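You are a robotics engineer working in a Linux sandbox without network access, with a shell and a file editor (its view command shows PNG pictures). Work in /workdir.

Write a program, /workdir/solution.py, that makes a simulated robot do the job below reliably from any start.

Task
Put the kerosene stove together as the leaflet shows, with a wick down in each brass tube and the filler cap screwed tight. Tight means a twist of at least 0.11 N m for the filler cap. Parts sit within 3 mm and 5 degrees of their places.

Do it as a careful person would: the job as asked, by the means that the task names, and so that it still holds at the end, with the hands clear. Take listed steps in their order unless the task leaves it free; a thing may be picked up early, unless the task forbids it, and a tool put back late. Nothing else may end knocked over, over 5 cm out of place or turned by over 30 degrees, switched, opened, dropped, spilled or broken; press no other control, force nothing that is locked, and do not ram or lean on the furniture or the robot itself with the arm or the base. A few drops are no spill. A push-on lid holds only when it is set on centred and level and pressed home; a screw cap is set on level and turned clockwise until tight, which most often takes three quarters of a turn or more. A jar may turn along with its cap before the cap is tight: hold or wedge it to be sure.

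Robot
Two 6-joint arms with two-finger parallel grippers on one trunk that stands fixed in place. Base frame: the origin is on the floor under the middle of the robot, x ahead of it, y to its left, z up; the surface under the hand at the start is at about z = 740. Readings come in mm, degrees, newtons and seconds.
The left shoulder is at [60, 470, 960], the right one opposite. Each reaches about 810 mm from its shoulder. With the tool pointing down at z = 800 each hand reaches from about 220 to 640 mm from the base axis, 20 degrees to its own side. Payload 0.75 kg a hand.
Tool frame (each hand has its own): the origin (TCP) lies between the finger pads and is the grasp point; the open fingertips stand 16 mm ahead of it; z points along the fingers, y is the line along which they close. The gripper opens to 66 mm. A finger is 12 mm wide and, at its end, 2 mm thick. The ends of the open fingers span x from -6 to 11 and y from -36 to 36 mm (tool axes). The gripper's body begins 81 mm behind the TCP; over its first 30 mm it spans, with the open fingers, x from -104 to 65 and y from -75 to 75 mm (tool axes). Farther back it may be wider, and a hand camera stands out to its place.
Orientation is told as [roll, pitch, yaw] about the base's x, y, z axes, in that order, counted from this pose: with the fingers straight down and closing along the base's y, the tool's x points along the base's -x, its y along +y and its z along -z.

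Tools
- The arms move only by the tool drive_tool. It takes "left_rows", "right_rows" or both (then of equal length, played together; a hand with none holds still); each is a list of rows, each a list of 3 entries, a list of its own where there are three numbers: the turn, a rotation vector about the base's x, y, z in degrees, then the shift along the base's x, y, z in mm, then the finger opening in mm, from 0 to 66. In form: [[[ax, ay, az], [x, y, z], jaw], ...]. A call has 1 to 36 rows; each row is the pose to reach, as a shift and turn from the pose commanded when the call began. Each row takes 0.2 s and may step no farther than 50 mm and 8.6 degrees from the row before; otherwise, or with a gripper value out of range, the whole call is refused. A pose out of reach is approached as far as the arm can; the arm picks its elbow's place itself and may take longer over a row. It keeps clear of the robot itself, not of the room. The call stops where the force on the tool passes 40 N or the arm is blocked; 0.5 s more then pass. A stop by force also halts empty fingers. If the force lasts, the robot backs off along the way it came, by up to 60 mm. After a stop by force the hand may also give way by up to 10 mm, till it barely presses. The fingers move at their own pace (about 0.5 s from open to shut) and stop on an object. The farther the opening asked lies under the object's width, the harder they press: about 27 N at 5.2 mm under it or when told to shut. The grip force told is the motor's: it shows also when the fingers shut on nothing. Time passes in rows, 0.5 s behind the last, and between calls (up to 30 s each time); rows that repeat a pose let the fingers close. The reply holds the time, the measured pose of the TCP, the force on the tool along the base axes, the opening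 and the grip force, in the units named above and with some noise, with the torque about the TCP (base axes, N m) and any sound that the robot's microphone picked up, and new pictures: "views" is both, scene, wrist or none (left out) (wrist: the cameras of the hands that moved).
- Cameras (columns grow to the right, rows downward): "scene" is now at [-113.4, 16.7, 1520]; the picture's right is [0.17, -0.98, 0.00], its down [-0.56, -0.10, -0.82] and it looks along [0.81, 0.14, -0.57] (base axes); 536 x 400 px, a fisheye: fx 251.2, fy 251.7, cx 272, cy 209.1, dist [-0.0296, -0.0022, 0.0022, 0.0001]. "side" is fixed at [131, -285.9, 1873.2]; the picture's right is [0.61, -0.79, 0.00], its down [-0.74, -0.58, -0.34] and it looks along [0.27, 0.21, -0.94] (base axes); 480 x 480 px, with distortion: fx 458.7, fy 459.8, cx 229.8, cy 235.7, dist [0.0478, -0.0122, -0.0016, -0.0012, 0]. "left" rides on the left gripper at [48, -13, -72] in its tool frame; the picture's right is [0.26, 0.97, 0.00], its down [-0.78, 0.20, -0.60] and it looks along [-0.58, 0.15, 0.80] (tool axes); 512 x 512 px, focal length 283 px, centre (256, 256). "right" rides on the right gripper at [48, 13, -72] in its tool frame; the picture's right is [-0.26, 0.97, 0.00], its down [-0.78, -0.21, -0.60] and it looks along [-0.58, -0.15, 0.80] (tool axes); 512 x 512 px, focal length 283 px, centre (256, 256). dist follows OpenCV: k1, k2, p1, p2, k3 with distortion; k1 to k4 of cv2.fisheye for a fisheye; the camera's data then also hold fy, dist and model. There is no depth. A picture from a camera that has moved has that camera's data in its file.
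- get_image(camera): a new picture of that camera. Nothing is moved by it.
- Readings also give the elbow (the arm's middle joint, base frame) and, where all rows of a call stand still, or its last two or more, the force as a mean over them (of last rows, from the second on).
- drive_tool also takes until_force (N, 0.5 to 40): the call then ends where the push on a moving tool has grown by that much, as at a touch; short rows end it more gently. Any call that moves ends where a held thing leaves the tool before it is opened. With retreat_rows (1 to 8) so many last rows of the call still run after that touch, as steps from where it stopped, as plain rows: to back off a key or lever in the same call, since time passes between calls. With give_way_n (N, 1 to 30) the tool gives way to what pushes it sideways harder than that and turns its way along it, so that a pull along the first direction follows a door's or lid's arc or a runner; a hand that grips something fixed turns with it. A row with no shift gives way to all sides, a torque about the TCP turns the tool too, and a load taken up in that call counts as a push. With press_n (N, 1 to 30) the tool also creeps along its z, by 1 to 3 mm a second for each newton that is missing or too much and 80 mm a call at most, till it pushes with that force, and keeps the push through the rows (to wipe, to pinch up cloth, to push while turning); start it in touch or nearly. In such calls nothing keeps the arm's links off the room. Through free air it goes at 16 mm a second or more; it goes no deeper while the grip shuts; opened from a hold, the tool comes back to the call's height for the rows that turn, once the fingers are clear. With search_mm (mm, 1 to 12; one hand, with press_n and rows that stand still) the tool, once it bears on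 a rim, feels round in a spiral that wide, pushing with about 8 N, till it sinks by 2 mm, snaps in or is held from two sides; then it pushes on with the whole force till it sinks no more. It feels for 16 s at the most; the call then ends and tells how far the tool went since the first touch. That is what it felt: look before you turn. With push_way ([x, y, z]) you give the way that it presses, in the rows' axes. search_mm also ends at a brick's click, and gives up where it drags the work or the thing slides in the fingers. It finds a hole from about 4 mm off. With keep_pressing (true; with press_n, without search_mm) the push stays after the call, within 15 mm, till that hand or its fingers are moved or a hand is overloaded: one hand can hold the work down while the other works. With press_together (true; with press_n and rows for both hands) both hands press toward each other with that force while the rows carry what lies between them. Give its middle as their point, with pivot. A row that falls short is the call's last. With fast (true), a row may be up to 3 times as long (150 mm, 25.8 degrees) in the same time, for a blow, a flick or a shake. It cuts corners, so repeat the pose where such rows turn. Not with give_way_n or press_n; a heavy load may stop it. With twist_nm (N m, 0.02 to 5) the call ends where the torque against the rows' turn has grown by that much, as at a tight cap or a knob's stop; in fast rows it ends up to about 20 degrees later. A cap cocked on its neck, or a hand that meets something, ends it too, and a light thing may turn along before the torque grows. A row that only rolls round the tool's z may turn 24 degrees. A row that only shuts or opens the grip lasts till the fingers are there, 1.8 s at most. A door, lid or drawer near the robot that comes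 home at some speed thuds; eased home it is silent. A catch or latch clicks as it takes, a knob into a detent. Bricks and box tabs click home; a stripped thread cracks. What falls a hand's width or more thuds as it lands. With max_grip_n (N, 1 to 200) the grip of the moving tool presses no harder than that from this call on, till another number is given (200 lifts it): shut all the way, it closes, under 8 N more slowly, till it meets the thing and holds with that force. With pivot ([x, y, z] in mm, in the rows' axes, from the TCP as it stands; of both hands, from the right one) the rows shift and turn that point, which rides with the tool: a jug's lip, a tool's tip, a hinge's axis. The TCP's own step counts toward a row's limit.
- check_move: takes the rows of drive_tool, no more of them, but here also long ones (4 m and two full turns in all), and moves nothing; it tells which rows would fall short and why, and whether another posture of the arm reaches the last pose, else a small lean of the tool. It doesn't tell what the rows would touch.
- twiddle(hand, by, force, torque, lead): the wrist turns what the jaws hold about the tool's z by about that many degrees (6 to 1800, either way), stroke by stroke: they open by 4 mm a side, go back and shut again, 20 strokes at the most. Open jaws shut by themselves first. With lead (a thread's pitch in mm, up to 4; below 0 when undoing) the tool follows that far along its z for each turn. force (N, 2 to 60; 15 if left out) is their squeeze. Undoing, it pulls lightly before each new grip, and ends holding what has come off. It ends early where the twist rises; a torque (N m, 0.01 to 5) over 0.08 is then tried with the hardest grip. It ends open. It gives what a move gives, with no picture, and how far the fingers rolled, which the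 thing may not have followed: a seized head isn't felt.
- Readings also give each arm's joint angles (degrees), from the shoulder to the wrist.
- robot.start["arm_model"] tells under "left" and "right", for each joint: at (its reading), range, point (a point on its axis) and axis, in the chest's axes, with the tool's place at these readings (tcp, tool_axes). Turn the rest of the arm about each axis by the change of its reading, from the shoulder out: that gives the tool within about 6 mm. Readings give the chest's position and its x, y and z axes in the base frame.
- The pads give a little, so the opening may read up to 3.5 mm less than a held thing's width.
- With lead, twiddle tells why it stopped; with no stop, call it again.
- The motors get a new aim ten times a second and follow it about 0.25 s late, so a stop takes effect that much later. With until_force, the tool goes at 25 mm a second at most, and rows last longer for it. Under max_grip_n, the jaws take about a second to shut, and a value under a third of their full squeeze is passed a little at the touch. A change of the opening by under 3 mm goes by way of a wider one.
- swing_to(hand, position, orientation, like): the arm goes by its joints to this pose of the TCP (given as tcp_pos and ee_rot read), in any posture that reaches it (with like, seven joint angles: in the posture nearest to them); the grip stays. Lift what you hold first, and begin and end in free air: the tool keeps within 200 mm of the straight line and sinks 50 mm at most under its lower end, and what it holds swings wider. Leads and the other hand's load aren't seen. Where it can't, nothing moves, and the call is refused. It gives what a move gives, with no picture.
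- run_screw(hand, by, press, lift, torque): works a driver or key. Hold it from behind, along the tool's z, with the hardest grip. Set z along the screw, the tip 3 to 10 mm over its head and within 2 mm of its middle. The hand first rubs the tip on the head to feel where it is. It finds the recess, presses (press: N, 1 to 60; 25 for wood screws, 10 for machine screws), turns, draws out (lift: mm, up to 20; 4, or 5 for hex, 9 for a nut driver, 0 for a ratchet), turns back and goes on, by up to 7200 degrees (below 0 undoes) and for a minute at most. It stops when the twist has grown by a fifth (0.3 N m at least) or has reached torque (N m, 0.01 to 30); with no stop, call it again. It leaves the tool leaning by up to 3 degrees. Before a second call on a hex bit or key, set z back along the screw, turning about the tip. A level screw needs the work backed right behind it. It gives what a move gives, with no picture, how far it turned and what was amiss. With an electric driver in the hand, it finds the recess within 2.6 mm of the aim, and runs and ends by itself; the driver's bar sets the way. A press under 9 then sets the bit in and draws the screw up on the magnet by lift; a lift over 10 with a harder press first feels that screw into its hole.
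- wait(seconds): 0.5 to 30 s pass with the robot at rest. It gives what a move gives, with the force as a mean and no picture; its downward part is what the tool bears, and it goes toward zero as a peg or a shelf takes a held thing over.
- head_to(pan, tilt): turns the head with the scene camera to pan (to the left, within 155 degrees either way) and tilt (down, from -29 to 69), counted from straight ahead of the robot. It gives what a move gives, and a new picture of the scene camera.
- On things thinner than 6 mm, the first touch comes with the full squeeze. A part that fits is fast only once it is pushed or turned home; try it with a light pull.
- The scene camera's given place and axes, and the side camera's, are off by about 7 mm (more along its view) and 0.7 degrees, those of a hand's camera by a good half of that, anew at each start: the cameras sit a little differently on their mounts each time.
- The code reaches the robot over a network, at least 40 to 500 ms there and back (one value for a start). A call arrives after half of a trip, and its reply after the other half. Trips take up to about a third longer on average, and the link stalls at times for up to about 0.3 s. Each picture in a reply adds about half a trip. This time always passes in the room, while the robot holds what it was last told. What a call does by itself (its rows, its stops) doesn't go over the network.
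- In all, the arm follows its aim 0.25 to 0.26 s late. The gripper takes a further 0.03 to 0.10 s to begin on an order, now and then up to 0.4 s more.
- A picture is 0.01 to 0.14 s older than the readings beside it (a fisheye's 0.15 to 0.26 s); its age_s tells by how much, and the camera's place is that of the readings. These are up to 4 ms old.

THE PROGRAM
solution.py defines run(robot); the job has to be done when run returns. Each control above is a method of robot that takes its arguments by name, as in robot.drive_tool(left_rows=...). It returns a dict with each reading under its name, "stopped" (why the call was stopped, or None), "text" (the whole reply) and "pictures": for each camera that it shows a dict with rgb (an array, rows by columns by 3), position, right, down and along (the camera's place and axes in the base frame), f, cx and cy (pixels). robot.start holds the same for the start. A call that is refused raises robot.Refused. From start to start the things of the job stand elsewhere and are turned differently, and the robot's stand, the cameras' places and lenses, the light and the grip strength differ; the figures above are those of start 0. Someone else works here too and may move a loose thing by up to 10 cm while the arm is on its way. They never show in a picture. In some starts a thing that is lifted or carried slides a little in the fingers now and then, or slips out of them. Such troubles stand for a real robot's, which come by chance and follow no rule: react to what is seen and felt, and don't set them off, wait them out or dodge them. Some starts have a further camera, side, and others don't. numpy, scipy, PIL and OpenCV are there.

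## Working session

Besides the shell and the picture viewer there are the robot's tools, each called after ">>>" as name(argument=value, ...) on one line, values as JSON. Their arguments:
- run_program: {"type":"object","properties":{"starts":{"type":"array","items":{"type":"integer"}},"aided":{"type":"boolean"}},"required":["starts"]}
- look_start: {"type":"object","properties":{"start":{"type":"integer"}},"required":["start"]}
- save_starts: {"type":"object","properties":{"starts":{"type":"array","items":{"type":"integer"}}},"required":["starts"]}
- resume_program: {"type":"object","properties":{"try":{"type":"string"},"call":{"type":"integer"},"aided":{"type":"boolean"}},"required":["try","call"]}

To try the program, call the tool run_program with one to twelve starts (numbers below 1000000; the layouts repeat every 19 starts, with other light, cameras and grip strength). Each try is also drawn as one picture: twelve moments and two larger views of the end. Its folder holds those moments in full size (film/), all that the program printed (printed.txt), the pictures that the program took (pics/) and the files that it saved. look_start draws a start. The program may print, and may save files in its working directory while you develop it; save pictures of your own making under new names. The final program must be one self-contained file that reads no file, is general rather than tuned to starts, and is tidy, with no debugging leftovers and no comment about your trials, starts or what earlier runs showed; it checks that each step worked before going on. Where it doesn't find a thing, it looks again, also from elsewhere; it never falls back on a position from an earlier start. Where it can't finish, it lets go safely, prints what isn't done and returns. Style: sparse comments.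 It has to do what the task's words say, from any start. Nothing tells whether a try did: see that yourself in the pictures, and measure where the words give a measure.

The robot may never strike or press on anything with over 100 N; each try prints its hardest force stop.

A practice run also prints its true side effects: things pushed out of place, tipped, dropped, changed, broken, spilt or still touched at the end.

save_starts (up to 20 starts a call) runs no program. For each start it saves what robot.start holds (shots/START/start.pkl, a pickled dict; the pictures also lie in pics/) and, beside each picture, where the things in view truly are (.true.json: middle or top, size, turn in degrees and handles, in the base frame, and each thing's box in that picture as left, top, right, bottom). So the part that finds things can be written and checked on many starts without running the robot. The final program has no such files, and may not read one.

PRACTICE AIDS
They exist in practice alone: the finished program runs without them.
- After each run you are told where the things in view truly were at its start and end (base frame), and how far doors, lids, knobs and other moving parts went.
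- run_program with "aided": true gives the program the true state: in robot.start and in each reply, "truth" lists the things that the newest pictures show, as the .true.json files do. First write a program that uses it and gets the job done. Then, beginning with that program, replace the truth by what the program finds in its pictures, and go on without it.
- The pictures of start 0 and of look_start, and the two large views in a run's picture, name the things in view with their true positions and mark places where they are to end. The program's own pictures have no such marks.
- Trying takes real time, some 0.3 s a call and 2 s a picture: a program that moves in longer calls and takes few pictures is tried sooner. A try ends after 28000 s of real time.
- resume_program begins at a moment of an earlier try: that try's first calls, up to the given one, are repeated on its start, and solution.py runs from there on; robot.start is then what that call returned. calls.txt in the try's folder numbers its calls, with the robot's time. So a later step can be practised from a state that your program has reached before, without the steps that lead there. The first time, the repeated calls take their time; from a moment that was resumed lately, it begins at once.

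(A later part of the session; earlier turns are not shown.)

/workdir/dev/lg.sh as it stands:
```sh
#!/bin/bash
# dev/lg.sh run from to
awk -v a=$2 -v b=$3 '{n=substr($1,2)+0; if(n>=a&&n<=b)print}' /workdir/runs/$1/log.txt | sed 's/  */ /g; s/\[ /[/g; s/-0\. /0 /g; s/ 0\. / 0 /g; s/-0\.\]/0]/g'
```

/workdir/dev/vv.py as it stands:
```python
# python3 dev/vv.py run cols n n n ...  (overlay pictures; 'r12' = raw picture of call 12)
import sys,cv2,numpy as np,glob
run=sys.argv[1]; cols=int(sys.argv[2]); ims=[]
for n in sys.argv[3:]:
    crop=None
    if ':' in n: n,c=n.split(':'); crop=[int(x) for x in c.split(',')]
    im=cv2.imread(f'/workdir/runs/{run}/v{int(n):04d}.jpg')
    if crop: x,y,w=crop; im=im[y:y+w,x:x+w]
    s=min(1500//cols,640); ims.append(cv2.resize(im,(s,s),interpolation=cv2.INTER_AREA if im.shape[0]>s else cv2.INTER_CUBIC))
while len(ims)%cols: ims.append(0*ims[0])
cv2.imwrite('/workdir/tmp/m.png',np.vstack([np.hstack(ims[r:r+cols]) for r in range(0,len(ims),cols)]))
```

```bash
cd /workdir; cat dev/lib.py; cat dev/simplan.py
```

```text
import sys,os,glob,json,pickle,time
os.environ.setdefault('OMP_NUM_THREADS','1'); os.environ.setdefault('OPENBLAS_NUM_THREADS','1')
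for _f in sorted(glob.glob('/workdir/src/[a-z]_*.py')): exec(compile(open(_f).read(),_f,'exec'))
np.set_printoptions(precision=2,suppress=True,linewidth=170)
def loadraw(path):
    d=json.load(open(path[:-4]+'.json')); d['rgb']=cv2.imread(path)[:,:,::-1].copy(); return d
def canvas(pic,s=2,g=.75):
    im=np.clip(np.exp(pic.log)-10,0,255)[:,:,::-1]
    return cv2.resize((255*(im/255)**g).astype(np.uint8),None,fx=s,fy=s,interpolation=cv2.INTER_CUBIC)
def drawfit(im,f,s=2,col=(0,0,255),r=14):
    rows=f.visible()
    if not len(rows): return im
    u,n=f.picture.trace(f.frame,rows)
    for a,b,k in zip(u,n,rows[:,10]):
        p=tuple(int(x) for x in ((a+.5)*s-.5)*16); cv2.circle(im,p,r,col,-1,cv2.LINE_AA,4)
    return im
def grid(ims,cols,out='/workdir/tmp/m.png'):
    H=max(i.shape[0] for i in ims);W=max(i.shape[1] for i in ims)
    ims=[cv2.copyMakeBorder(i,0,H-i.shape[0],0,W-i.shape[1],0) for i in ims]
    while len(ims)%cols: ims.append(np.zeros_like(ims[0]))
    cv2.imwrite(out,np.vstack([np.hstack(ims[r:r+cols]) for r in range(0,len(ims),cols)]))
NAMES={'stove tank':'tank','wick block':'block','filler cap':'cap','narrow pierced sleeve':'narrow','wide pierced sleeve':'wide','heat shield':'shield','pan support':'support'}
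def truepose(t):
    k=NAMES[t['name']]; c=np.array(t['centre'],float); T=shift(c[0],c[1],740)
    if k=='tank': return T@spin(t['yaw']-90)
    if k=='support': return T@spin(t['yaw']-90)@shift(12.5*SUPS,0,0)
    return T@spin(t['yaw'])
SUPS=1
class FakeRobot:
    def __init__(s,n): s.start=pickle.load(open(f'/workdir/shots/{n%38}/start.pkl','rb'))
import re
def picfiles(run):
    run='/workdir/runs/'+run
    pics=sorted(f for f in glob.glob(run+'/pics/*.png') if not f.split('/')[-1].startswith('000'))
    num=[int(l.split()[0]) for l in open(run+'/calls.txt') if 'get_image' in l or 'head_to' in l]
    return dict(zip(num,pics))
def snaps(run):
    out={}
    with open('/workdir/runs/'+run+'/snaps.pkl','rb') as f:
        while True:
            try: d=pickle.load(f); out[d['n']]=d
            except Exception: return out
def restore(run,d,W=None):
    W=W or Job(FakeRobot(int(run.split('start')[1])%19)); o=W.arms+W.things
    k=len(d['x']); W.belief.x[:k]=d['x']; W.belief.cov[:k,:k]=d['cov']
    for a,(q,op,h) in zip(W.arms,d['arms']): a.q,a.opening,a.held=q,op,None if h is None else o[h]
    for t,(c,off,kn) in zip(W.things,d['things']): t.carrier,t.offset,t.known=None if c is None else o[c],off,kn
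    W.robot.get_image=lambda camera:dict(pictures={camera:loadraw(picfiles(run)[d['n']])})
    return W,W.view(W.arms[d['arm']=='left'])
exec(open('/workdir/dev/lib.py').read())
sys.path.insert(0,'/workdir/dev'); import lay
def D(c): return '%s%.0f'%(c.arm.name[0],180-lean(c.grip))
class Sim(Job):
    o=''
    def take(W,th,c): W.o+=D(c); th.put(c.arm,inv(spin(c.angle)@c.grip),[0]*6); c.arm.held=th
    def set_in(W,arm,seat,angle):
        th=arm.held; way=W.handling[th]; g=lambda h:shift(z=h)@W.tank.pose()@seat@spin(angle)@inv(th.local()); o=W.other(arm)
        o.q=o.joints(pointing((330,-o.side*520,1080),0,10)); arm.q=arm.joints(g(way.rise)); W.watch(arm,g(way.fall)); T=o.tool(); e=(T@o.camera())[:3,3]-(g(way.fall)@th.local())[:3,3]
        W.o+='[%.0f %.1f t%.0f] '%(norm(e),abs(unit(e[:2])@g(0)[:2,1]),180-lean(T)); W.park(o); W.park(arm); th.put(W.tank,seat,[0]*6); arm.held=None; W.seated[th]=seat
    def set_aside(W,arm,spot): W.o+='S>'; arm.held.stand(spot,1); arm.held=None
    def screw(W,c,l): W.o+='(%s/%d) '%(D(c),l)
    def tow(W,seat,arms):
        p=W.haul(seat,arms)
        if p:
            F=W.tank.pose()
            for _ in range(10): F=towed(F,p[1],p[2]/10)
            W.tank.stand(F,1); W.o+='TOW%.0f '%norm(p[2])
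        return bool(p)
    def move(W,arm,path,*h): arm.q=path[-1]
    def survey(W): return True
    def recover(W): pass
    def withdraw(W): pass
    def persist(W,step): W.o+='| '; Job.persist(W,step)
def setup(n,seed=None,which='tank'):
    W=Sim(FakeRobot(n)); W.robot.Refused=KeyError; tr={NAMES[k]:truepose(t) for k,t in lay.truth(n).items() if k in NAMES}
    for k,T in tr.items(): getattr(W,k).stand(T,1)
    W.fence()
    if seed is not None:
        rng=np.random.default_rng(seed); th=getattr(W,which); T=th.pose()
        for _ in range(200):
            F=shift(*polar(rng.uniform(50,100),rng.uniform(0,360)))@T@spin(rng.uniform(-20,20))
            if room_for(th,F,W.bodies(th)+list(W.bounds.values()))>8 and F[0,3]>240: th.stand(F,1); break
    return W
if __name__=='__main__':
    import io,contextlib
    for n in range(int(sys.argv[1]),19,2):
        for which in (sys.argv[2:] or [None]):
            t=time.time(); W=setup(n,n*100+len(which) if which else None,which); p=getattr(W,which or 'tank').place
            with contextlib.redirect_stdout(io.StringIO()) as b: W.work()
            print('%2d'%n,which or '','(%.0f,%.0f)'%tuple(p[:2]),W.o,round(time.time()-t),'' if 'together' in b.getvalue() else b.getvalue().split('\n')[0],flush=True)
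```

```bash
cd /workdir; python3 dev/vv.py 021_start9 3 60 61 65 66 74 75; dev/lg.sh 021_start12 40 330 | grep -v "see \(tank\|wick block\|heat\|pan\|wide\|narrow\)" | head -120
```

```text
[41] TAKE filler cap <0.53 left t10 a260>
[43] see filler cap ok 0.46/2 n54 [-0.2 -0.1 0 0.9 -2. 0.2]
[45] see filler cap ok 0.47/0 n54 [0 0 0 0.8 -0.3 0 ]
[51] see filler cap ok 0.50/0 n54 [0. 0 0 0.1 -0.3 -0.2]
[52] jaw 0 op 28.2 grip 33 F[0.2 -1.7 1.2] T[3. 4. 5.]
[53] SET_IN left [91.2 0 65. ] 270
[57] = watch [10. -143. 114.1] t35 y105
[59] see filler cap ok 0.53/0 n17 [0.4 -0.1 0 0.2 1.1 0.8]
[59] see filler cap ok 0.62/0 n33 [-0.3 0.3 0 -0.1 0.1 -0.6]
[59] = gauge op 28.2 F[-1.4 1.8 -0.1] pad [-0.2 -0.8 11.4] tilt 10.2 lean 0.3 [414.8 16.6 848.5] true [414.0, 13.0, 856.0] y-113.0 t1 z[848.0, 865.0]
[63] see filler cap ok 0.79/0 n15 [1.1 -0.1 0 0.1 0.3 0.9]
[63] see filler cap ok 0.74/0 n33 [0.1 0.2 0 0 0 -0.5]
[63] = gauge op 28.2 F[-0.2 0.4 0.2] pad [-0.3 -1. 11. ] tilt 11.4 lean 1.1 [417.3 16.3 822. ] true [417.0, 13.0, 829.0] y-114.0 t0 z[821.0, 837.0]
[71] see filler cap ok 0.86/0 n14 [1.5 -0.3 0 0.1 0.5 0.1]
[71] see filler cap ok 0.75/0 n33 [-0.1 0 0 -0.1 -0.2 -0.1]
[71] = gauge op 28.2 F[-2.7 4.1 6.2] pad [-0.2 -1. 11.1] tilt 12.9 lean 1.2 [417.2 15.8 809.4] true [416.0, 13.0, 817.0] y-113.0 t2 z[808.0, 825.0]
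[71] TROUBLE in set_in the filler cap does not go down into its place
[71] RECOVER
[73] SET_IN left [91.2 0 65. ] 270
[78] = watch [4.9 -140.4 114.6] t35 y106
[80] see filler cap ok 0.48/0 n16 [1.1 -0.2 0 0. 0 0.7]
[80] see filler cap ok 0.67/0 n33 [0.9 0 0 -0.1 0.3 -0.4]
[80] = gauge op 28.2 F[0.7 -1.1 -0.6] pad [-0.1 -0.9 10.9] tilt 14.9 lean 2.1 [418. 17.8 850. ] true [416.0, 17.0, 857.0] y-114.0 t2 z[849.0, 866.0]
[85] see filler cap ok 0.78/0 n15 [-1.4 0.1 0 -0.1 -0.3 -1.2]
[85] see filler cap ok 0.71/0 n34 [-0.8 0.5 0 0.1 -0.1 -0.6]
[85] = gauge op 28.2 F[0.4 -0.8 0.9] pad [-0.2 -1. 12.6] tilt 12.6 lean 2.2 [417.4 17.6 819. ] true [414.0, 17.0, 826.0] y-114.0 t4 z[817.0, 836.0]
[93] see filler cap ok 0.89/0 n16 [0.8 -0.3 0 0.1 0.5 -0.3]
[93] see filler cap ok 0.77/0 n34 [-0.1 0.1 0 0 -0.4 0 ]
[93] = gauge op 28.2 F[-3.1 3.4 8.4] pad [-0.3 -1. 12.9] tilt 13.3 lean 0.6 [416.4 18. 809.6] true [414.0, 17.0, 817.0] y-114.0 t1 z[809.0, 825.0]
[93] TROUBLE in set_in the filler cap does not go down into its place
[93] RECOVER
[95] SET_IN left [91.2 0 65. ] 270
[100] = watch [6. -140.9 111.9] t35 y107
[102] see filler cap ok 0.63/2 n29 [0.3 -0.7 0 -0.1 -0.2 -2.6]
[102] see filler cap ok 0.76/2 n37 [1.3 0.7 0 0.1 0.5 -1. ]
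[102] = gauge op 28.2 F[1.5 -1.3 -0.3] pad [-0.3 -0.7 16.4] tilt 14.9 lean 2.1 [414.9 20.6 842.5] true [413.0, 19.0, 850.0] y-114.0 t1 z[842.0, 859.0]
[107] see filler cap ok 0.61/0 n30 [0.6 -0.5 0 0.1 0.5 0.2]
[107] see filler cap ok 0.81/0 n37 [0 0.2 0 -0.1 -0.3 0 ]
[107] = gauge op 28.2 F[2. -1.6 -0.3] pad [-0.3 -0.7 16.3] tilt 15.6 lean 0.6 [415.8 18.4 822.7] true [414.0, 17.0, 830.0] y-114.0 t2 z[821.0, 839.0]
[116] see filler cap ok 0.72/0 n26 [1.3 -0.5 0 0. -0.1 -0.1]
[116] see filler cap ok 0.81/1 n37 [2.1 -0.2 0 0.2 0.5 -0.3]
[116] = gauge op 28.2 F[-2.2 2.7 4.4] pad [-0.3 -0.2 16.7] tilt 19.0 lean 3.0 [416.6 18.7 809.3] true [414.0, 17.0, 817.0] y-114.0 t3 z[808.0, 826.0]
[116] TROUBLE in set_in the filler cap does not go down into its place
[116] RECOVER
[118] SET_IN left [91.2 0 65. ] 260
[123] = watch [-29.8 -137.7 107.6] t35 y102
[125] see filler cap ok 0.73/0 n31 [0.8 -0.3 0 0. -0.2 0.4]
[125] see filler cap ok 0.71/1 n36 [0.7 0.2 0 0.2 0.3 -0.4]
[125] = gauge op 28.2 F[-0.5 0.9 1.2] pad [-0.4 0.2 16.6] tilt 20.5 lean 1.3 [416.5 20.5 851.5] true [414.0, 18.0, 859.0] y-124.0 t1 z[851.0, 868.0]
[128] see filler cap ok 0.79/0 n25 [0.4 -0.2 0 0.1 0.3 0.8]
[128] see filler cap ok 0.79/1 n36 [0 0.4 0 -0.2 0.1 -0.4]
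[128] = gauge op 28.2 F[-1.3 2.5 0 ] pad [-0.4 0 16.3] tilt 20.8 lean 0.5 [414.4 20.2 820.6] true [412.0, 18.0, 828.0] y-124.0 t1 z[819.0, 836.0]
[134] see filler cap ok 0.79/0 n19 [1.7 -0.4 0 0.1 0.7 0 ]
[134] see filler cap ok 0.78/0 n37 [-0.2 0.4 0 -0.3 -0.1 -0.1]
[134] = gauge op 28.2 F[-1.1 2.5 7.7] pad [-0.2 -0.2 16.4] tilt 22.3 lean 1.3 [414.7 19.9 806.2] true [413.0, 18.0, 813.0] y-124.0 t0 z[805.0, 821.0]
[135] jaw 40 op 40.4 grip 0 F[0.5 -0.6 0.3] T[1. 3. -3.]
[137] see filler cap ok 0.84/0 n54 [-1.8 0.9 0 -0.2 -0.3 1.2]
[137] = check_seat true [413.0, 18.0, 813.0] y-124.0 t0 z[805.0, 821.0]
[137] SCREW <1.75 left t30 a200> 50
[148] jaw 0 op 28.7 grip 33 F[1.5 -2.9 4. ] T[2. 5. 3.]
[150] jaw 40 op 39.6 grip 0 F[-0.4 -1.5 -1.3] T[-2. 0 1.]
[154] jaw 0 op 28.1 grip 33 F[1.2 0.3 0.9] T[7. -22. -4.]
[156] jaw 40 op 40.3 grip 0 F[0.5 0.1 -1.8] T[-2. 1. 2.]
[159] jaw 0 op 28.7 grip 33 F[-0.2 -0.3 2.7] T[30. 19. 10.]
[161] jaw 40 op 39.8 grip 0 F[1.9 -4. -1.4] T[5. 0 1.]
[164] jaw 0 op 28.5 grip 32 F[-2. 2.9 2. ] T[9. 7. -11.]
[166] jaw 40 op 39.7 grip 0 F[0.3 -1.3 -0.6] T[3. 3. 7.]
[168] jaw 0 op 28.3 grip 33 F[-2.3 5. 0.1] T[-6. -4. -9.]
[170] jaw 40 op 40.4 grip 0 F[1.7 -2.8 -0.7] T[4. 3. -4.]
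[172] jaw 0 op 28.7 grip 33 F[-0.7 2.7 1.2] T[3. 7. -6.]
[174] jaw 40 op 39.9 grip 0 F[1.1 -1.5 -1.4] T[3. -1. 3.]
[179] jaw 0 op 28.7 grip 33 F[1.5 -2. -1. ] T[7. -10. -1.]
[181] jaw 40 op 39.8 grip 0 F[-0.3 -2.5 -1. ] T[2. -2. 6.]
[184] jaw 0 op 28.1 grip 33 F[-2. 0.8 4.2] T[6. 16. 8.]
[186] jaw 40 op 40.4 grip 0 F[-1.2 -0.4 -1. ] T[-2. -6. 2.]
[188] jaw 0 op 28.8 grip 33 F[-0.7 4.1 1.1] T[-11. 3. -3.]
[190] jaw 40 op 39.9 grip 0 F[1.5 -2.9 -1.1] T[4. -2. 2.]
[195] jaw 0 op 28.6 grip 32 F[0. 1.1 1.8] T[1. -4. 3.]
[197] jaw 40 op 39.8 grip 0 F[0.3 -0.5 -1.2] T[2. -1. 4.]
[200] jaw 0 op 28.4 grip 33 F[-1.9 2.6 -0.7] T[7. 0 -9.]
[202] jaw 40 op 40.2 grip 0 F[1.3 -2.1 -1.6] T[5. 4. -3.]
[204] jaw 0 op 29.0 grip 34 F[-1. 4.3 1.4] T[-4. 1. -6.]
[206] jaw 40 op 39.7 grip 0 F[2.4 -3.3 -0.9] T[4. 2. 1.]
[209] jaw 0 op 28.9 grip 33 F[-1.7 2.4 1.6] T[1. 5. -4.]
[211] jaw 40 op 39.8 grip 0 F[2.3 -2.8 -2. ] T[3. 7. 4.]
[213] jaw 0 op 28.1 grip 33 F[-2.3 4.6 0.2] T[5. 2. -6.]
[215] jaw 40 op 40.3 grip 0 F[0.4 -0.6 -1.1] T[-4. 2. -5.]
[217] jaw 0 op 28.7 grip 32 F[-1.8 4.2 -0.5] T[-22. 2. -4.]
[219] jaw 40 op 39.6 grip 0 F[1.3 -2.2 -1.3] T[3. 3. 3.]
[222] jaw 0 op 28.7 grip 33 F[-0.8 2.5 0.8] T[-1. 3. -6.]
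[224] jaw 40 op 39.8 grip 0 F[-0.3 -0.9 -1. ] T[5. 1. 2.]
[226] jaw 0 op 28.3 grip 33 F[-2.9 5.5 1.8] T[-11. -3. -6.]
[228] jaw 40 op 40.3 grip 0 F[0.9 -2. -0.7] T[7. 1. 0.]
[230] jaw 0 op 28.9 grip 33 F[-1.3 3.6 -0.4] T[-6. 5. -4.]
[232] jaw 40 op 39.8 grip 0 F[-0.2 -0.3 -0.4] T[2. 2. 0.]
[237] jaw 0 op 28.8 grip 33 F[3.4 -3.7 -0.2] T[-1. -11. 7.]
[239] jaw 40 op 39.8 grip 0 F[1.3 -3.9 -1.6] T[1. 0 4.]
[242] jaw 0 op 28.3 grip 33 F[2. -3. 0.8] T[5. -16. 0.]
[244] jaw 40 op 40.2 grip 0 F[2.3 -2.9 -1.1] T[2. -2. -1.]
[247] jaw 0 op 28.8 grip 33 F[0. -2.5 3.5] T[6. 9. 4.]
[249] jaw 40 op 39.7 grip 0 F[2.1 -1.8 -0.5] T[0. 2. 1.]
[252] jaw 0 op 28.9 grip 33 F[-2.8 4.6 -0.1] T[-11. 3. -10.]
[253] stopped: stopped in row 4 (left hand): the torque grew by the amount asked; the commanded pose is now the measured one
[254] jaw 40 op 39.8 grip 0 F[-0.7 1.6 0.2] T[0. 2. -1.]
[259] jaw 0 op 28.4 grip 33 F[-0.9 -1.3 -0.8] T[16. -10. 9.]
[260] stopped: stopped in row 6 (left hand): the torque grew by the amount asked; the commanded pose is now the measured one
[261] jaw 40 op 40.5 grip 0 F[-0.2 0.5 0.8] T[2. 4. 1.]
[265] jaw 0 op 28.9 grip 33 F[4.1 -6.6 0.5] T[21. 13. 23.]
[266] stopped: stopped in row 4 (left hand): the torque grew by the amount asked; the commanded pose is now the measured one
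[267] jaw 40 op 39.9 grip 0 F[-1. 1.8 0.9] T[-4. 0 -7.]
[268] jaw 40 op 39.9 grip 0 F[-1.1 2.5 1.1] T[-5. 3. -10.]
[270] see filler cap ok 0.87/0 n54 [0.6 0.8 0 -0.6 0.2 0.3]
[270] = check_seat true [414.0, 18.0, 807.0] y-126.0 t0 z[799.0, 815.0]
[270] TAKE wick <0.74 left t35 a10>
[286] jaw 0 op 8.5 grip 33 F[1.9 0.2 -0.2] T[3. -3. 2.]
[287] SET_IN left [-29.2 16.8 72. ] 120
[291] = watch [-79.5 -111.4 95.4] t35 y109
[293] see wick ok 0.64/0 n22 [0 0 0 0.8 0.2 1. ]
[293] see wick ok 0.88/1 n24 [-0.2 0.4 0 -0.5 -0.1 -0.7]
[293] = gauge op 8.4 F[-1.9 1.6 1. ] pad [1.4 0 48.7] tilt 36.1 lean 1.5 [547.3 11.7 871.6] true [545.0, 9.0, 899.0] y-58.0 t2 z[871.0, 928.0]
```

View /workdir/tmp/m.png

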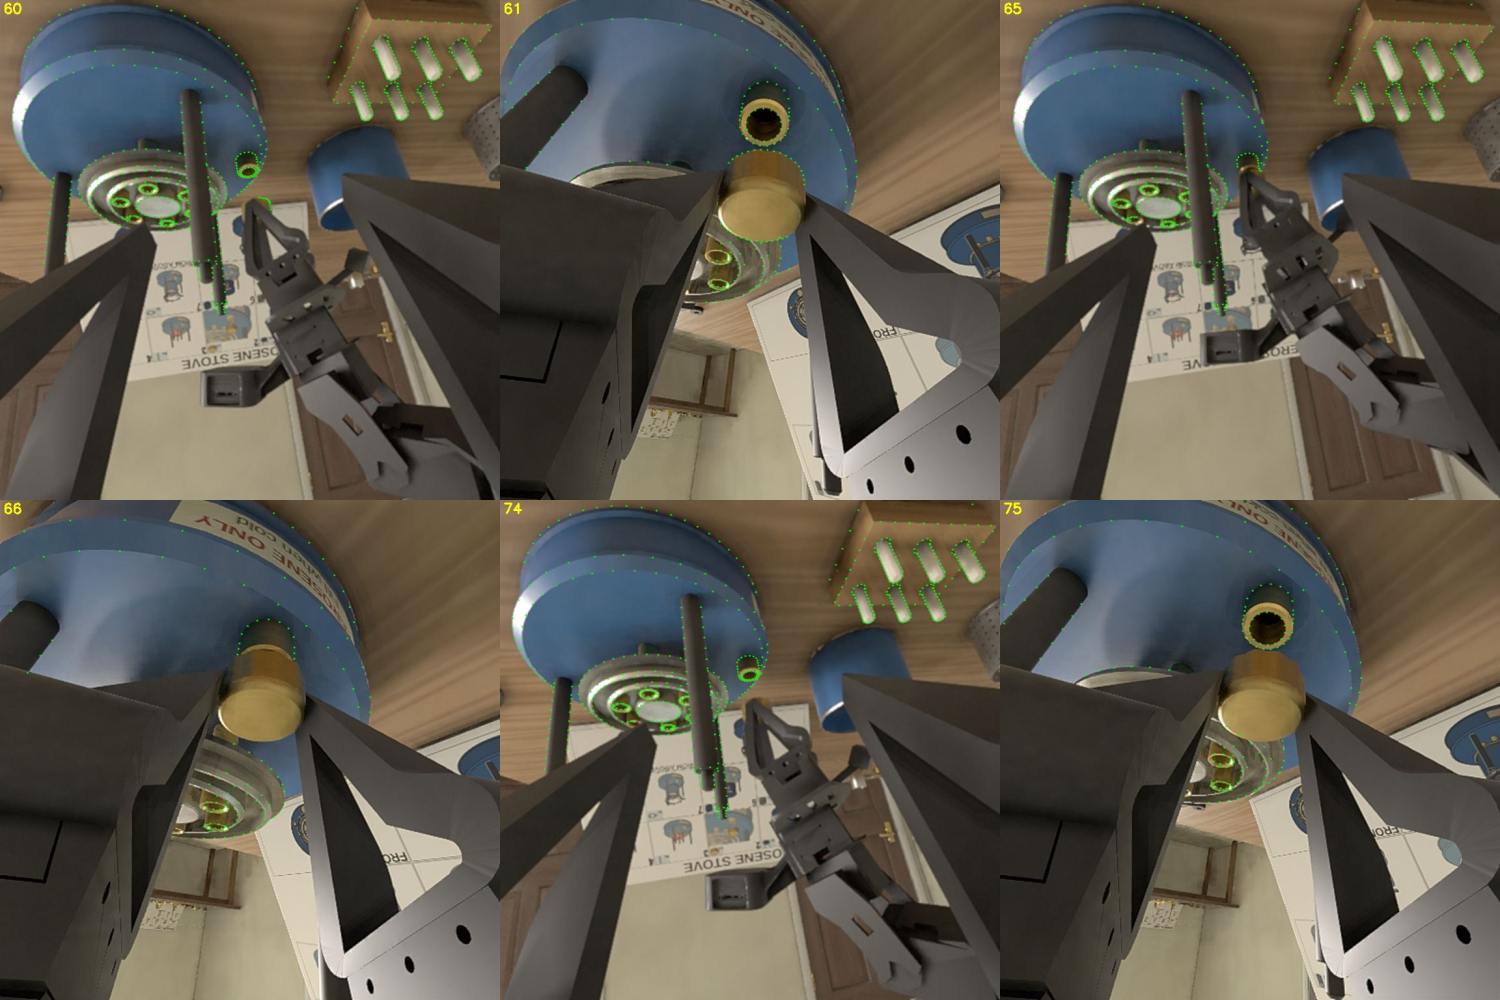

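```bash
cd /workdir; dev/lg.sh 021_start12 286 640 | grep -v "see \(tank\|wick block\|heat\|pan\|wide\|narrow\)" | cut -c1-220 | head -150
```

```text
[286] jaw 0 op 8.5 grip 33 F[1.9 0.2 -0.2] T[3. -3. 2.]
[287] SET_IN left [-29.2 16.8 72. ] 120
[291] = watch [-79.5 -111.4 95.4] t35 y109
[293] see wick ok 0.64/0 n22 [0 0 0 0.8 0.2 1. ]
[293] see wick ok 0.88/1 n24 [-0.2 0.4 0 -0.5 -0.1 -0.7]
[293] = gauge op 8.4 F[-1.9 1.6 1. ] pad [1.4 0 48.7] tilt 36.1 lean 1.5 [547.3 11.7 871.6] true [545.0, 9.0, 899.0] y-58.0 t2 z[871.0, 928.0]
[301] see wick ok 0.85/0 n21 [-0.5 2.1 0 -1.1 -0.2 0.6]
[301] see wick ok 0.71/0 n23 [0 0 0 0 0. 0.1]
[301] = gauge op 8.4 F[-4. 2.7 0 ] pad [0.8 -0.3 48.1] tilt 38.3 lean 2.6 [535.2 8.7 851.7] true [534.0, 5.0, 879.0] y-60.0 t1 z[851.0, 907.0]
[309] see wick ok 0.83/0 n16 [0.3 -1. 0 -0.1 0 0 ]
[309] see wick ok 0.70/0 n16 [-0.3 0.1 0 -0.2 0.2 -0.1]
[309] = gauge op 8.4 F[-4.1 4.7 6.3] pad [1.7 -0.5 48.2] tilt 37.4 lean 1.2 [537.8 4.6 833.6] true [535.0, 3.0, 861.0] y-60.0 t1 z[833.0, 889.0]
[310] jaw 20 op 20.3 grip 0 F[0.3 -0.1 1.6] T[8. 4. -3.]
[312] see wick ok 0.78/0 n19 [0.2 0.2 0 0.1 -0.1 0.2]
[312] = check_seat true [536.0, 3.0, 840.0] y-60.0 t0 z[812.0, 868.0]
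[312] TAKE wick <0.62 left t25 a0>
[327] jaw 0 op 8.2 grip 33 F[2.1 -0.6 0.2] T[2. 2. -3.]
[328] SET_IN left [0 -33.7 72. ] 140
[332] = watch [-38.7 -132. 96.9] t35 y119
[334] see wick ok 0.97/0 n21 [0 0.2 0 -0.1 0.1 0.6]
[334] see wick ok 0.92/1 n22 [0 -0.4 0 0.3 0 0.5]
[334] = gauge op 8.2 F[1. 0.2 1. ] pad [0.7 -0.1 46.9] tilt 25.4 lean 0.6 [505.8 53.3 869.9] true [505.0, 50.0, 897.0] y-39.0 t1 z[869.0, 925.0]
[340] see wick ok 0.95/0 n20 [0 0.7 0 -0.3 0 0.2]
[340] see wick ok 0.84/0 n21 [0.1 0 0 0.1 0 0.1]
[340] = gauge op 8.2 F[1.2 -1.6 -0.7] pad [0.5 0 46.6] tilt 26.1 lean 0.8 [506. 56. 853.4] true [505.0, 53.0, 880.0] y-39.0 t1 z[852.0, 908.0]
[349] see wick ok 0.88/0 n13 [0. 1.3 0 -1.9 0 0.1]
[349] see wick ok 0.78/0 n18 [0.2 0.3 0 -0.2 0.2 0.2]
[349] = gauge op 8.2 F[0.6 -1.1 1.2] pad [1.3 0.1 46.3] tilt 27.7 lean 1.0 [507.1 56. 837.5] true [507.0, 53.0, 864.0] y-39.0 t3 z[836.0, 892.0]
[350] jaw 20 op 20.5 grip 0 F[0.2 -0.2 0.2] T[-2. 1. 4.]
[352] see wick ok 0.94/0 n20 [0.2 0 0 0.1 -0.1 0.7]
[352] = check_seat true [505.0, 54.0, 840.0] y-35.0 t0 z[812.0, 868.0]
[352] TAKE wick <0.65 left t35 a10>
[368] jaw 0 op 8.3 grip 33 F[1.3 -0.3 -0.1] T[2. 0 0.]
[369] SET_IN left [-29.2 -16.9 72. ] 150
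[374] = watch [-7. -118.2 76.4] t35 y110
[376] see wick ok 0.95/0 n23 [-0.1 0.4 0 -0.2 -0.1 0 ]
[376] see wick ok 0.85/0 n23 [-0.2 -0.3 0 0.3 -0.2 0.4]
[376] = gauge op 8.2 F[1.7 -1.1 0.6] pad [1.8 0.3 48.2] tilt 36.1 lean 1.4 [536.1 45. 868.7] true [535.0, 41.0, 896.0] y-35.0 t1 z[868.0, 924.0]
[382] see wick ok 0.89/0 n21 [-0.1 0.4 0 -0.5 -0.1 0.6]
[382] see wick ok 0.89/0 n23 [0. 0.1 0 0 0 -0.1]
[382] = gauge op 8.2 F[2.3 -1.8 -1.7] pad [2. 0.4 47.7] tilt 36.6 lean 0.6 [535.5 41.1 853.5] true [535.0, 38.0, 880.0] y-36.0 t0 z[852.0, 908.0]
[391] see wick ok 0.73/0 n17 [-0.2 1. 0 -0.9 -0.2 -0.3]
[391] see wick ok 0.85/1 n22 [0.1 0.4 0 -0.3 0.2 -1. ]
[391] = gauge op 8.2 F[-7.4 6.1 7.8] pad [2. 0.4 49. ] tilt 38.1 lean 0.7 [537.1 39.5 840. ] true [536.0, 36.0, 868.0] y-37.0 t0 z[840.0, 896.0]
[391] TROUBLE in set_in the wick does not go down into its place
[391] RECOVER
[393] SET_IN left [0. 33.7 72. ] 120
[398] = watch [-35.8 -113.2 81.8] t35 y124
[400] see wick ok 0.96/0 n22 [0.3 -1.5 0 1.4 0.3 0.9]
[400] see wick ok 0.64/0 n23 [-0.1 -0.2 0 0.2 -0.2 0.2]
[400] = gauge op 8.1 F[-0.8 2.1 -0.4] pad [1.8 0.4 48. ] tilt 36.3 lean 2.6 [511.1 -11. 872.8] true [508.0, -13.0, 900.0] y-66.0 t2 z[872.0, 928.0]
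[407] see wick ok 0.90/0 n21 [0.1 -0.3 0 0.2 0 -0.4]
[407] see wick ok 0.75/0 n24 [0 0 0 0 0.1 0.1]
[407] = gauge op 8.1 F[1.2 -0.7 -1.5] pad [1.8 0.3 48.3] tilt 36.0 lean 0.8 [509.5 -10.4 853.5] true [507.0, -13.0, 881.0] y-67.0 t0 z[853.0, 909.0]
[416] see wick ok 0.96/0 n17 [-0.4 1.6 0 -0.7 -0.1 0 ]
[416] see wick ok 0.86/0 n23 [0 0 0. 0 0 -0.2]
[416] = gauge op 8.1 F[-5.3 5.5 8.2] pad [1.1 0.1 48.5] tilt 37.8 lean 0.7 [509.7 -12. 840.7] true [507.0, -15.0, 868.0] y-66.0 t0 z[840.0, 896.0]
[416] TROUBLE in set_in the wick does not go down into its place
[416] RECOVER
[418] SET_IN left [0. 33.7 72. ] 120
[423] = watch [-37.8 -109.2 80.2] t35 y124
[425] see wick ok 0.94/0 n22 [0.2 -0.8 0 0.1 0 0.6]
[425] see wick ok 0.64/0 n23 [0.2 0.4 0 -0.1 0 -0.2]
[425] = gauge op 8.1 F[0.8 -0.9 0.7] pad [1.4 0.4 48.1] tilt 37.3 lean 1.1 [511. -9.3 867.8] true [508.0, -12.0, 895.0] y-66.0 t1 z[867.0, 923.0]
[431] see wick ok 0.95/0 n21 [0.1 -0.2 0 0.2 0 0.1]
[431] see wick ok 0.71/0 n23 [-0.2 -0.1 0 0 0 0 ]
[431] = gauge op 8.1 F[0.9 -0.9 0.7] pad [1.4 0.3 48.2] tilt 37.0 lean 0.4 [508.7 -11.4 852.6] true [506.0, -14.0, 880.0] y-66.0 t0 z[852.0, 908.0]
[440] see wick ok 0.94/0 n12 [-0.6 2.8 0 -2.4 -0.5 0.2]
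[440] see wick ok 0.88/0 n15 [0.1 0.2 0 -0.1 0 0 ]
[440] = gauge op 8.1 F[-0.8 1.1 0 ] pad [1.3 0.2 48.2] tilt 40.1 lean 2.3 [508.4 -10.6 833.5] true [507.0, -15.0, 860.0] y-66.0 t3 z[832.0, 889.0]
[441] jaw 20 op 20.3 grip 0 F[-2.9 2.9 0.3] T[-6. -2. 3.]
[443] see wick ok 0.94/0 n19 [0.2 -0.7 0 0.4 -0.3 0.7]
[443] = check_seat true [505.0, -14.0, 840.0] y-66.0 t0 z[812.0, 868.0]
[443] TAKE wick <0.64 left t35 a90>
[459] jaw 0 op 8.5 grip 33 F[0. -0.3 -0.1] T[-1. 0 3.]
[460] SET_IN left [-29.2 -16.9 72. ] 70
[464] = watch [-3.9 -118.2 77.4] t35 y110
[466] see wick ok 0.96/0 n22 [-0.3 0 0. 0 -0.5 -0.2]
[466] see wick ok 0.89/0 n22 [0.2 0 0 -0.1 0.2 0.3]
[466] = gauge op 8.5 F[-2.4 2.4 0.8] pad [0. -1.3 47.3] tilt 34.3 lean 0.7 [540.5 42.2 869.2] true [539.0, 39.0, 897.0] y-133.0 t1 z[868.0, 925.0]
[471] see wick ok 0.88/0 n20 [0.9 0 0 -0.1 0.2 1.2]
[471] see wick ok 0.87/0 n22 [-0.2 0.1 0 0 -0.1 -0.3]
[471] = gauge op 8.5 F[-4. 3.6 0.6] pad [-0.1 -0.6 46.4] tilt 33.6 lean 0.8 [536.7 41.9 852. ] true [535.0, 38.0, 878.0] y-133.0 t0 z[850.0, 906.0]
[480] TROUBLE in gauge the wick does not sit in the fingers as it should
[480] RECOVER
[482] SET_IN left [29.2 16.8 72. ] 30
[487] = watch [-64.4 -99.6 81.2] t34 y122
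[489] see wick ok 0.66/0 n21 [-0.9 0 0. 0 -0.8 -1. ]
[489] see wick ok 0.79/0 n23 [-0.1 0.2 0 -0.1 -0.1 -0.1]
[489] = gauge op 8.3 F[-2.4 2.5 -0.2] pad [-0.2 -0.7 47.5] tilt 34.6 lean 1.1 [481.8 7.8 868.7] true [480.0, 4.0, 896.0] y-150.0 t1 z[868.0, 924.0]
[497] see wick ok 0.67/0 n22 [-0.4 0 0 0 0 0 ]
[497] see wick ok 0.75/0 n23 [-0.1 0.2 0 0 0 0 ]
[497] = gauge op 8.3 F[0.2 -1.5 -0.6] pad [-0.3 -1.1 47.4] tilt 35.2 lean 0.8 [479.3 5.9 851. ] true [477.0, 2.0, 878.0] y-151.0 t1 z[850.0, 906.0]
[505] see wick ok 0.83/0 n19 [-0.8 0 0 0 -1. 0.2]
[505] see wick ok 0.78/0 n23 [0. -0.1 0 0.1 0 -0.4]
[505] = gauge op 8.3 F[-5. 4.9 7.7] pad [-0.3 -0.9 47.5] tilt 36.1 lean 0.4 [479.6 4.7 841.2] true [477.0, 2.0, 868.0] y-150.0 t1 z[840.0, 896.0]
[505] TROUBLE in set_in the wick does not go down into its place
[505] RECOVER
[507] SET_IN left [29.2 -16.9 72. ] 80
[512] = watch [-0.5 -137.7 95.9] t35 y104
[514] see wick ok 0.97/0 n21 [-0.8 0 0 0 0 0.3]
[514] see wick ok 0.77/0 n23 [0.1 0 0 -0.1 0.1 0.1]
[514] = gauge op 8.3 F[-0.1 0.8 0.7] pad [-0.1 -1.4 47.2] tilt 36.7 lean 1.4 [478.9 40. 870.5] true [478.0, 37.0, 897.0] y-101.0 t2 z[869.0, 926.0]
[518] see wick ok 0.90/0 n20 [-0.6 0 0 0 -0.1 0.4]
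[518] see wick ok 0.79/0 n23 [-0.1 -0.1 0 0 -0.1 -0.4]
[518] = gauge op 8.3 F[-0.3 1.4 -0.3] pad [0 -1.8 47.1] tilt 37.4 lean 1.3 [476.4 39.9 852. ] true [475.0, 37.0, 879.0] y-101.0 t1 z[851.0, 907.0]
[527] TROUBLE in gauge the wick does not sit in the fingers as it should
[527] RECOVER
[529] SET_IN left [29.2 -16.9 72. ] 80
[534] = watch [3.4 -140. 97.4] t35 y104
[536] see wick ok 0.98/0 n22 [0 0 0. 0 -0.3 -0.8]
[536] see wick ok 0.82/0 n23 [0.1 0.1 0 -0.1 0.1 0.2]
[536] = gauge op 8.3 F[-1.4 0 0.4] pad [-0.1 -1.6 47.7] tilt 37.2 lean 0.2 [478.3 40.4 870.3] true [476.0, 38.0, 898.0] y-102.0 t0 z[870.0, 926.0]
[539] see wick ok 0.95/0 n20 [-1. 0 0 0 -0.2 0.3]
[539] see wick ok 0.78/0 n23 [0.2 -0.1 0 0 0.1 0.1]
[539] = gauge op 8.3 F[0. 0.8 1.2] pad [0 -2. 47.2] tilt 38.1 lean 0.8 [477.8 40.2 852.4] true [475.0, 38.0, 879.0] y-103.0 t0 z[851.0, 907.0]
[545] TROUBLE in gauge the wick does not sit in the fingers as it should
[545] RECOVER
[547] SET_IN left [29.2 16.8 72. ] 70
[552] = watch [-3.2 -117. 80.8] t35 y112
[554] see wick ok 0.97/0 n22 [-0.2 0.1 0 0. -0.8 -0.6]
[554] see wick ok 0.65/0 n23 [0.1 0 0 0 0.1 0.2]
[554] = gauge op 8.3 F[0.3 -0.2 0.1] pad [-0.1 -1.5 47.6] tilt 38.2 lean 0.2 [478.7 7.4 868.3] true [476.0, 4.0, 896.0] y-115.0 t0 z[868.0, 924.0]
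[560] see wick ok 0.97/0 n22 [-0.5 0 0 0 -0.4 0.2]
[560] see wick ok 0.85/0 n23 [0.1 -0.1 0 0 0.1 0.3]
[560] = gauge op 8.3 F[-1.7 2.2 0.4] pad [0 -1.5 47.3] tilt 38.5 lean 0.3 [477.2 6.2 854.2] true [475.0, 3.0, 881.0] y-115.0 t0 z[853.0, 909.0]
[569] see wick ok 0.94/0 n17 [-0.5 0 0 0 -0.4 0.6]
[569] see wick ok 0.86/1 n23 [-0.4 0.4 0 -0.5 -0.3 -0.8]
[569] = gauge op 8.1 F[-4.6 4.3 8.6] pad [0.1 -1.5 47.5] tilt 39.3 lean 0.4 [478.9 5.5 841.2] true [476.0, 2.0, 868.0] y-116.0 t1 z[840.0, 896.0]
[569] TROUBLE in set_in the wick does not go down into its place
[569] RECOVER
[571] SET_IN left [29.2 -16.9 72. ] 80
[576] = watch [4.1 -138.8 97.2] t35 y104
[578] see wick ok 0.98/0 n21 [-0.1 0 0 0 0.1 -0.1]
[578] see wick ok 0.84/0 n23 [-0.1 0.3 0 -0.1 -0.1 -0.2]
[578] = gauge op 8.1 F[1.3 -1.1 1.1] pad [-0.1 -1.8 47.9] tilt 39.6 lean 0.5 [475.7 39.7 869.1] true [473.0, 37.0, 897.0] y-106.0 t1 z[869.0, 925.0]
[582] see wick ok 0.97/0 n20 [-0.7 0 0 0 -0.3 -0.1]
[582] see wick ok 0.83/0 n23 [0.2 0 0 -0.1 0.1 0.2]
[582] = gauge op 8.1 F[1.8 -3.7 -1.1] pad [0 -1.9 47.7] tilt 40.0 lean 0.7 [476. 40.8 852.1] true [474.0, 39.0, 879.0] y-106.0 t0 z[851.0, 907.0]
[591] TROUBLE in gauge the wick does not sit in the fingers as it should
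[591] SET_ASIDE left [350. 150. 740.]
[596] = watch [-199.5 -53.5 133.4] t34 y99
[598] see wick ok 0.82/0 n20 [0.8 0 0. 0 -0.7 0.3]
[598] see wick ok 0.73/0 n23 [0.1 0 0 -0.1 0.4 -0.1]
[598] = gauge op 8.1 F[-0.3 0.4 0 ] pad [0.1 -0.9 47.7] tilt 39.1 lean 3.4 [358.5 161.1 769.1] true [356.0, 157.0, 797.0] y-175.0 t4 z[768.0, 825.0]
[606] see wick ok 0.65/0 n20 [-0.1 0 0 0.1 0.2 -0.4]
[606] see wick ok 0.81/0 n23 [0.1 0 0 0 0.3 -0.1]
[606] = gauge op 8.1 F[-0.2 0.6 0.8] pad [0.1 -1.4 48.1] tilt 39.1 lean 1.2 [354.1 147.5 749.5] true [352.0, 145.0, 777.0] y-177.0 t1 z[749.0, 805.0]
[615] see wick ok 0.59/0 n20 [0.1 0 0 0.1 0.3 -0.4]
[615] see wick ok 0.87/0 n23 [0.1 0.1 0 -0.1 0.3 0.2]
```

```bash
cd /workdir; sed -n 1,110p tmp/src_019/k_steps.py; grep -n "Handling(" -A1 tmp/src_019/j_plan.py
```

```text
# ---------------------------------------------------------------- the steps

OVER_TANK = TABLE + 235
CAP_LOOSE, CAP_HOME, CAP_PITCH = 65.0, 59.0, 2.0
WICK_HOME = 72.0


class Steps(Planner):
    def __init__(self, robot):
        super().__init__(robot)
        self.seated, self.turned = {}, 0.0

    def reach_down(self, arm, goal, opening, *guides):
        """Brings the open fingers down to goal(), correcting by what the camera shows on the way."""
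        arm.jaw = opening
        self.travel(arm, raised(shift(z=60) @ goal(), OVER_TANK))
        self.look(arm, *guides)
        self.travel(arm, shift(z=28) @ goal())
        self.look(arm, *guides)
        arm.settle(shift(z=20) @ goal(), 0.8)
        self.move(arm, arm.straight(goal()), 10)
        self.look(arm, *guides)
        arm.settle(goal(), 0.8, 3)

    def holds(self, arm, thing):
        return arm.opening > 0.8 and abs(arm.opening - self.handling[thing].jaws[1]) < 4

    def check_hold(self, arm, view, first=False):
        if not self.holds(arm, arm.held):
            raise Trouble("the %s has slipped" % arm.held.name)
        thing = arm.held
        slid = self.has_shifted(view, thing, thing.sliding(6, 4))
        if slid:
            thing.doubt(thing.sliding(6, 4))
        if (slid or first) and self.match(view, thing, 0.3) is False:
            raise Trouble("the %s does not sit in the fingers as it should" % thing.name)

    def take(self, thing, choice):
        arm, grip = choice.arm, spin(choice.angle) @ choice.grip
        self.reach_down(arm, lambda: thing.pose() @ grip, self.handling[thing].jaws[0], thing.carrier or thing)
        arm.set_jaw(0)
        if not self.holds(arm, thing):
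            raise Trouble("the fingers missed the %s" % thing.name)
        if thing.carrier:
            thing.carrier.nudge(1)
        gripped = inv(arm.tool()) @ thing.pose()
        centred = shift(y=-apply(gripped @ grip, PAD)[1]) @ gripped
        thing.put(arm, centred, (0.8, 0.8, 0.8 * (thing.period > 0), 0.6, 0.6, 1))
        arm.held = thing
        self.move(arm, arm.straight(shift(z=45) @ arm.tool()), 15)
        self.check_hold(arm, self.view(arm), True)

    def lower(self, arm, target, entry, rise, *guides):
        """Sets the held thing down at target(), looking at it and at its goal on the way."""
        thing = arm.held

        def goal(height):
            return shift(z=height) @ target() @ inv(thing.local())

        self.travel(arm, goal(max(rise + 25, (OVER_TANK - 15 - target()[2, 3]) * len(guides))))
        self.check_hold(arm, self.look(arm, *guides))
        for height in (rise, entry + 8):
            self.move(arm, arm.straight(goal(height)), 20)
            arm.settle(goal(height), 1.0, 3)
            self.check_hold(arm, self.look(arm, *guides))
        arm.settle(goal(entry + 7), 0.5)
        for height in (entry - 3, -2):
            self.move(arm, arm.straight(goal(height)), 5, True)
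        for guide in guides:
            guide.nudge(0.5)
        self.check_hold(arm, self.look(arm, *guides))
        miss = inv(target()) @ thing.pose()
        if miss[2, 3] > 4.5 or norm(miss[:2, 3]) > 3.5 or lean(miss) > 5:
            raise Trouble("the %s does not go down into its place" % thing.name)

    def let_go(self, arm, opening):
        arm.set_jaw(opening)
        arm.held = None
        self.move(arm, arm.straight(shift(z=40) @ arm.tool()), 15)

    def set_aside(self, arm, spot):
        thing = arm.held
        try:
            self.lower(arm, lambda: spot, 0, 20)
        except Trouble:
            if not self.holds(arm, thing):
                raise
            self.travel(arm, shift(z=20) @ spot @ inv(thing.local()))
            arm.follow(arm.straight(spot @ inv(thing.local())), 5, True)
        thing.stand(thing.pose(), 2, 2)
        self.let_go(arm, self.handling[thing].jaws[2])

    def set_in(self, arm, seat, angle):
        thing, way = arm.held, self.handling[arm.held]
        self.lower(arm, lambda: self.tank.pose() @ seat @ spin(angle), way.entry, way.rise, self.tank)
        rest = shift(*seat[:2, 3], WICK_HOME) if thing in self.wicks else seat
        thing.put(self.tank, rest, (0.5, 0.5, 0.5 * (thing.period > 0), 0.5, 0.5, 1))
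        self.let_go(arm, way.jaws[2])
        arm.jaw = 66
        if thing in self.wicks or thing is self.cap:
            self.travel(arm, arm.tool() @ shift(z=-40))
        else:
            self.travel(arm, self.vantage(arm, thing.place + (0, 0, thing.shape.height / 2), 200))
        self.check_seat(self.look(arm, self.tank), thing, rest)
        self.seated[thing] = seat

    def check_seat(self, view, thing, rest):
        askew = play(5, 5, 3 * (thing.period > 0), 3, 3, 5)
        if self.has_shifted(view, thing, askew):
            thing.doubt(askew)
41:        wick = Handling([grasp((0, 0, 48), tilt) for tilt in (0, 15, 25, 35, 45)], (24, 8.3, 20),
42-                        [shift(*tube[:2], 92) for tube in TUBES], 12, 38)
--
44:            self.cap: Handling([grasp((0, 0, 11), tilt) for tilt in (0, 10, 20, 30)], (44, 28.5, 40),
45-                               [shift(*NECK[:2], 65)], 7, 45),
46:            self.narrow: Handling([grasp((0, 0, 69), tilt) for tilt in (0, 15, 25, 35)], (66, 54.6, 64),
47-                                  burner, 11, 48),
48:            self.wide: Handling(wall_grips(47, 69), (18, 2.4, 10), burner, 11, 85),
49:            self.shield: Handling(wall_grips(61.8, 85), (18, 2.4, 10), burner, 11, 88),
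50:            self.support: Handling(fin_grips(), (52, 35.6, 46), [shift(z=190)], 12, 35),
51-            **{thing: wick for thing in self.wicks}}
```

```bash
cd /workdir; ls -lt dev | head -30; cat dev/resume.py 2>/dev/null; dev/lg.sh 021_start26 50 75 | cut -c1-200 | tail -22; sed -n 383,392p runs/021_start12/calls.txt | cut -c1-600
```

```text
total 148
-rw-r--r-- 1 agent agent 2733 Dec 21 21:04 lib.py
-rw-r--r-- 1 agent agent 2386 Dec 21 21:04 simplan.py
-rw-r--r-- 1 agent agent 5564 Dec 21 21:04 trace.py
-rw-r--r-- 1 agent agent  760 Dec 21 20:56 p5.py
-rwxr-xr-x 1 agent agent  196 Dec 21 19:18 lg.sh
-rw-r--r-- 1 agent agent  691 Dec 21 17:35 p4.py
-rw-r--r-- 1 agent agent 4038 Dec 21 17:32 p3.py
-rw-r--r-- 1 agent agent 4780 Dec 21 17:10 p2.py
-rw-r--r-- 1 agent agent  655 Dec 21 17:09 vv.py
-rw-r--r-- 1 agent agent 2836 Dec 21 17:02 p1.py
-rw-r--r-- 1 agent agent 4626 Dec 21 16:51 ba7.py
-rw-r--r-- 1 agent agent 2284 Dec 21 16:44 collect.py
-rw-r--r-- 1 agent agent  921 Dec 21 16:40 hyst.py
-rw-r--r-- 1 agent agent  282 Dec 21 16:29 mk.py
-rw-r--r-- 1 agent agent 2143 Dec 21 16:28 fing3.py
-rw-r--r-- 1 agent agent 2448 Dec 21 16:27 fing2.py
-rw-r--r-- 1 agent agent 2603 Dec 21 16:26 fing.py
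-rw-r--r-- 1 agent agent  881 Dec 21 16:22 lay.py
-rw-r--r-- 1 agent agent 1230 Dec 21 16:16 ba6.py
-rw-r--r-- 1 agent agent 2263 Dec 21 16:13 ba5.py
-rw-r--r-- 1 agent agent 4289 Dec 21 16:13 ba4.py
-rw-r--r-- 1 agent agent  894 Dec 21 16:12 ba3.py
-rw-r--r-- 1 agent agent 1288 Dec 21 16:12 ba2.py
-rw-r--r-- 1 agent agent 7125 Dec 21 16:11 ba1.py
-rw-r--r-- 1 agent agent 1412 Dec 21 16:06 fr.py
-rw-r--r-- 1 agent agent  976 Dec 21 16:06 kin.py
-rw-r--r-- 1 agent agent 1083 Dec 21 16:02 kin0.py
-rw-r--r-- 1 agent agent 2096 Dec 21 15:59 hough.py
-rw-r--r-- 1 agent agent 2129 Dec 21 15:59 ba0.py
[52] see filler cap ok 0.45/1 n54 [0 0 0. 0 0.2 -0.8]
[53] jaw 0 op 28.4 grip 33 F[-0.5 0.2 0.6] T[-2. 0 -3.]
[54] SET_IN right [91.2 0 65. ] 140
[56] see tank ok 0.62/2 n267 [-0.1 -0.1 0.1 0.1 -1.4 0.1]
[58] = watch [-29.3 161.2 126. ] t35 y-91
[59] see tank ok 0.60/1 n313 [0. 0 0 -0.1 -0.6 0.2]
[60] see tank ok 0.70/3 n201 [0 -0.1 0 0.5 -0.3 -1.4]
[60] see filler cap ok 0.96/1 n14 [0.3 -0.3 0 0.1 -0.1 1.8]
[60] see filler cap ok 0.68/3 n32 [-0.9 1.1 0 -0.7 -0.4 -1.2]
[60] = gauge op 28.4 F[2.9 1.6 -0.5] pad [0.4 0.4 11.7] tilt 1.0 lean 1.3 [448.1 -105.4 847.6] true [450.0, -102.0, 856.0] y81.0 t0 z[848.0, 864.0]
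[63] see tank ok 0.65/0 n260 [0. 0 0. 0 -0.1 0 ]
[64] see tank ok 0.71/1 n163 [0. 0 0. 0.1 0 -0.2]
[64] TROUBLE in gauge the filler cap does not sit in the fingers as it should
[64] RECOVER
[66] SET_IN right [91.2 0 65. ] 140
[69] see tank ok 0.61/1 n249 [0 0 0.1 -0.1 -0.6 0.6]
[71] = watch [-31.9 160.1 127.2] t35 y-91
[72] see tank ok 0.62/0 n318 [0.1 0 0 0.1 -0.3 0.3]
[73] see tank ok 0.71/3 n208 [0 -0.1 0.1 0.6 -0.4 -1.1]
[73] see filler cap ok 0.88/5 n11 [-6. 7.3 0 -3.4 -3. 12.9]
[73] see filler cap NO 0.39/4 n27 [3.7 -5. 0 1.5 1. 2. ]
[73] = gauge op 28.4 F[-1.3 -0.3 0.8] pad [3.8 3.5 -0.3] tilt 10.1 lean 9.5 [445.1 -105.8 864.7] true [451.0, -102.0, 858.0] y81.0 t1 z[850.0, 866.0]
383 1095.6 s drive_tool
384 1097.6 s drive_tool
385 1099.5 s drive_tool
386 1101.5 s drive_tool
387 1103.4 s drive_tool
388 1105.7 s drive_tool
389 1108.1 s drive_tool
390 1108.5 s get_image
391 1109.4 s get_image
392 1115.3 s drive_tool
```

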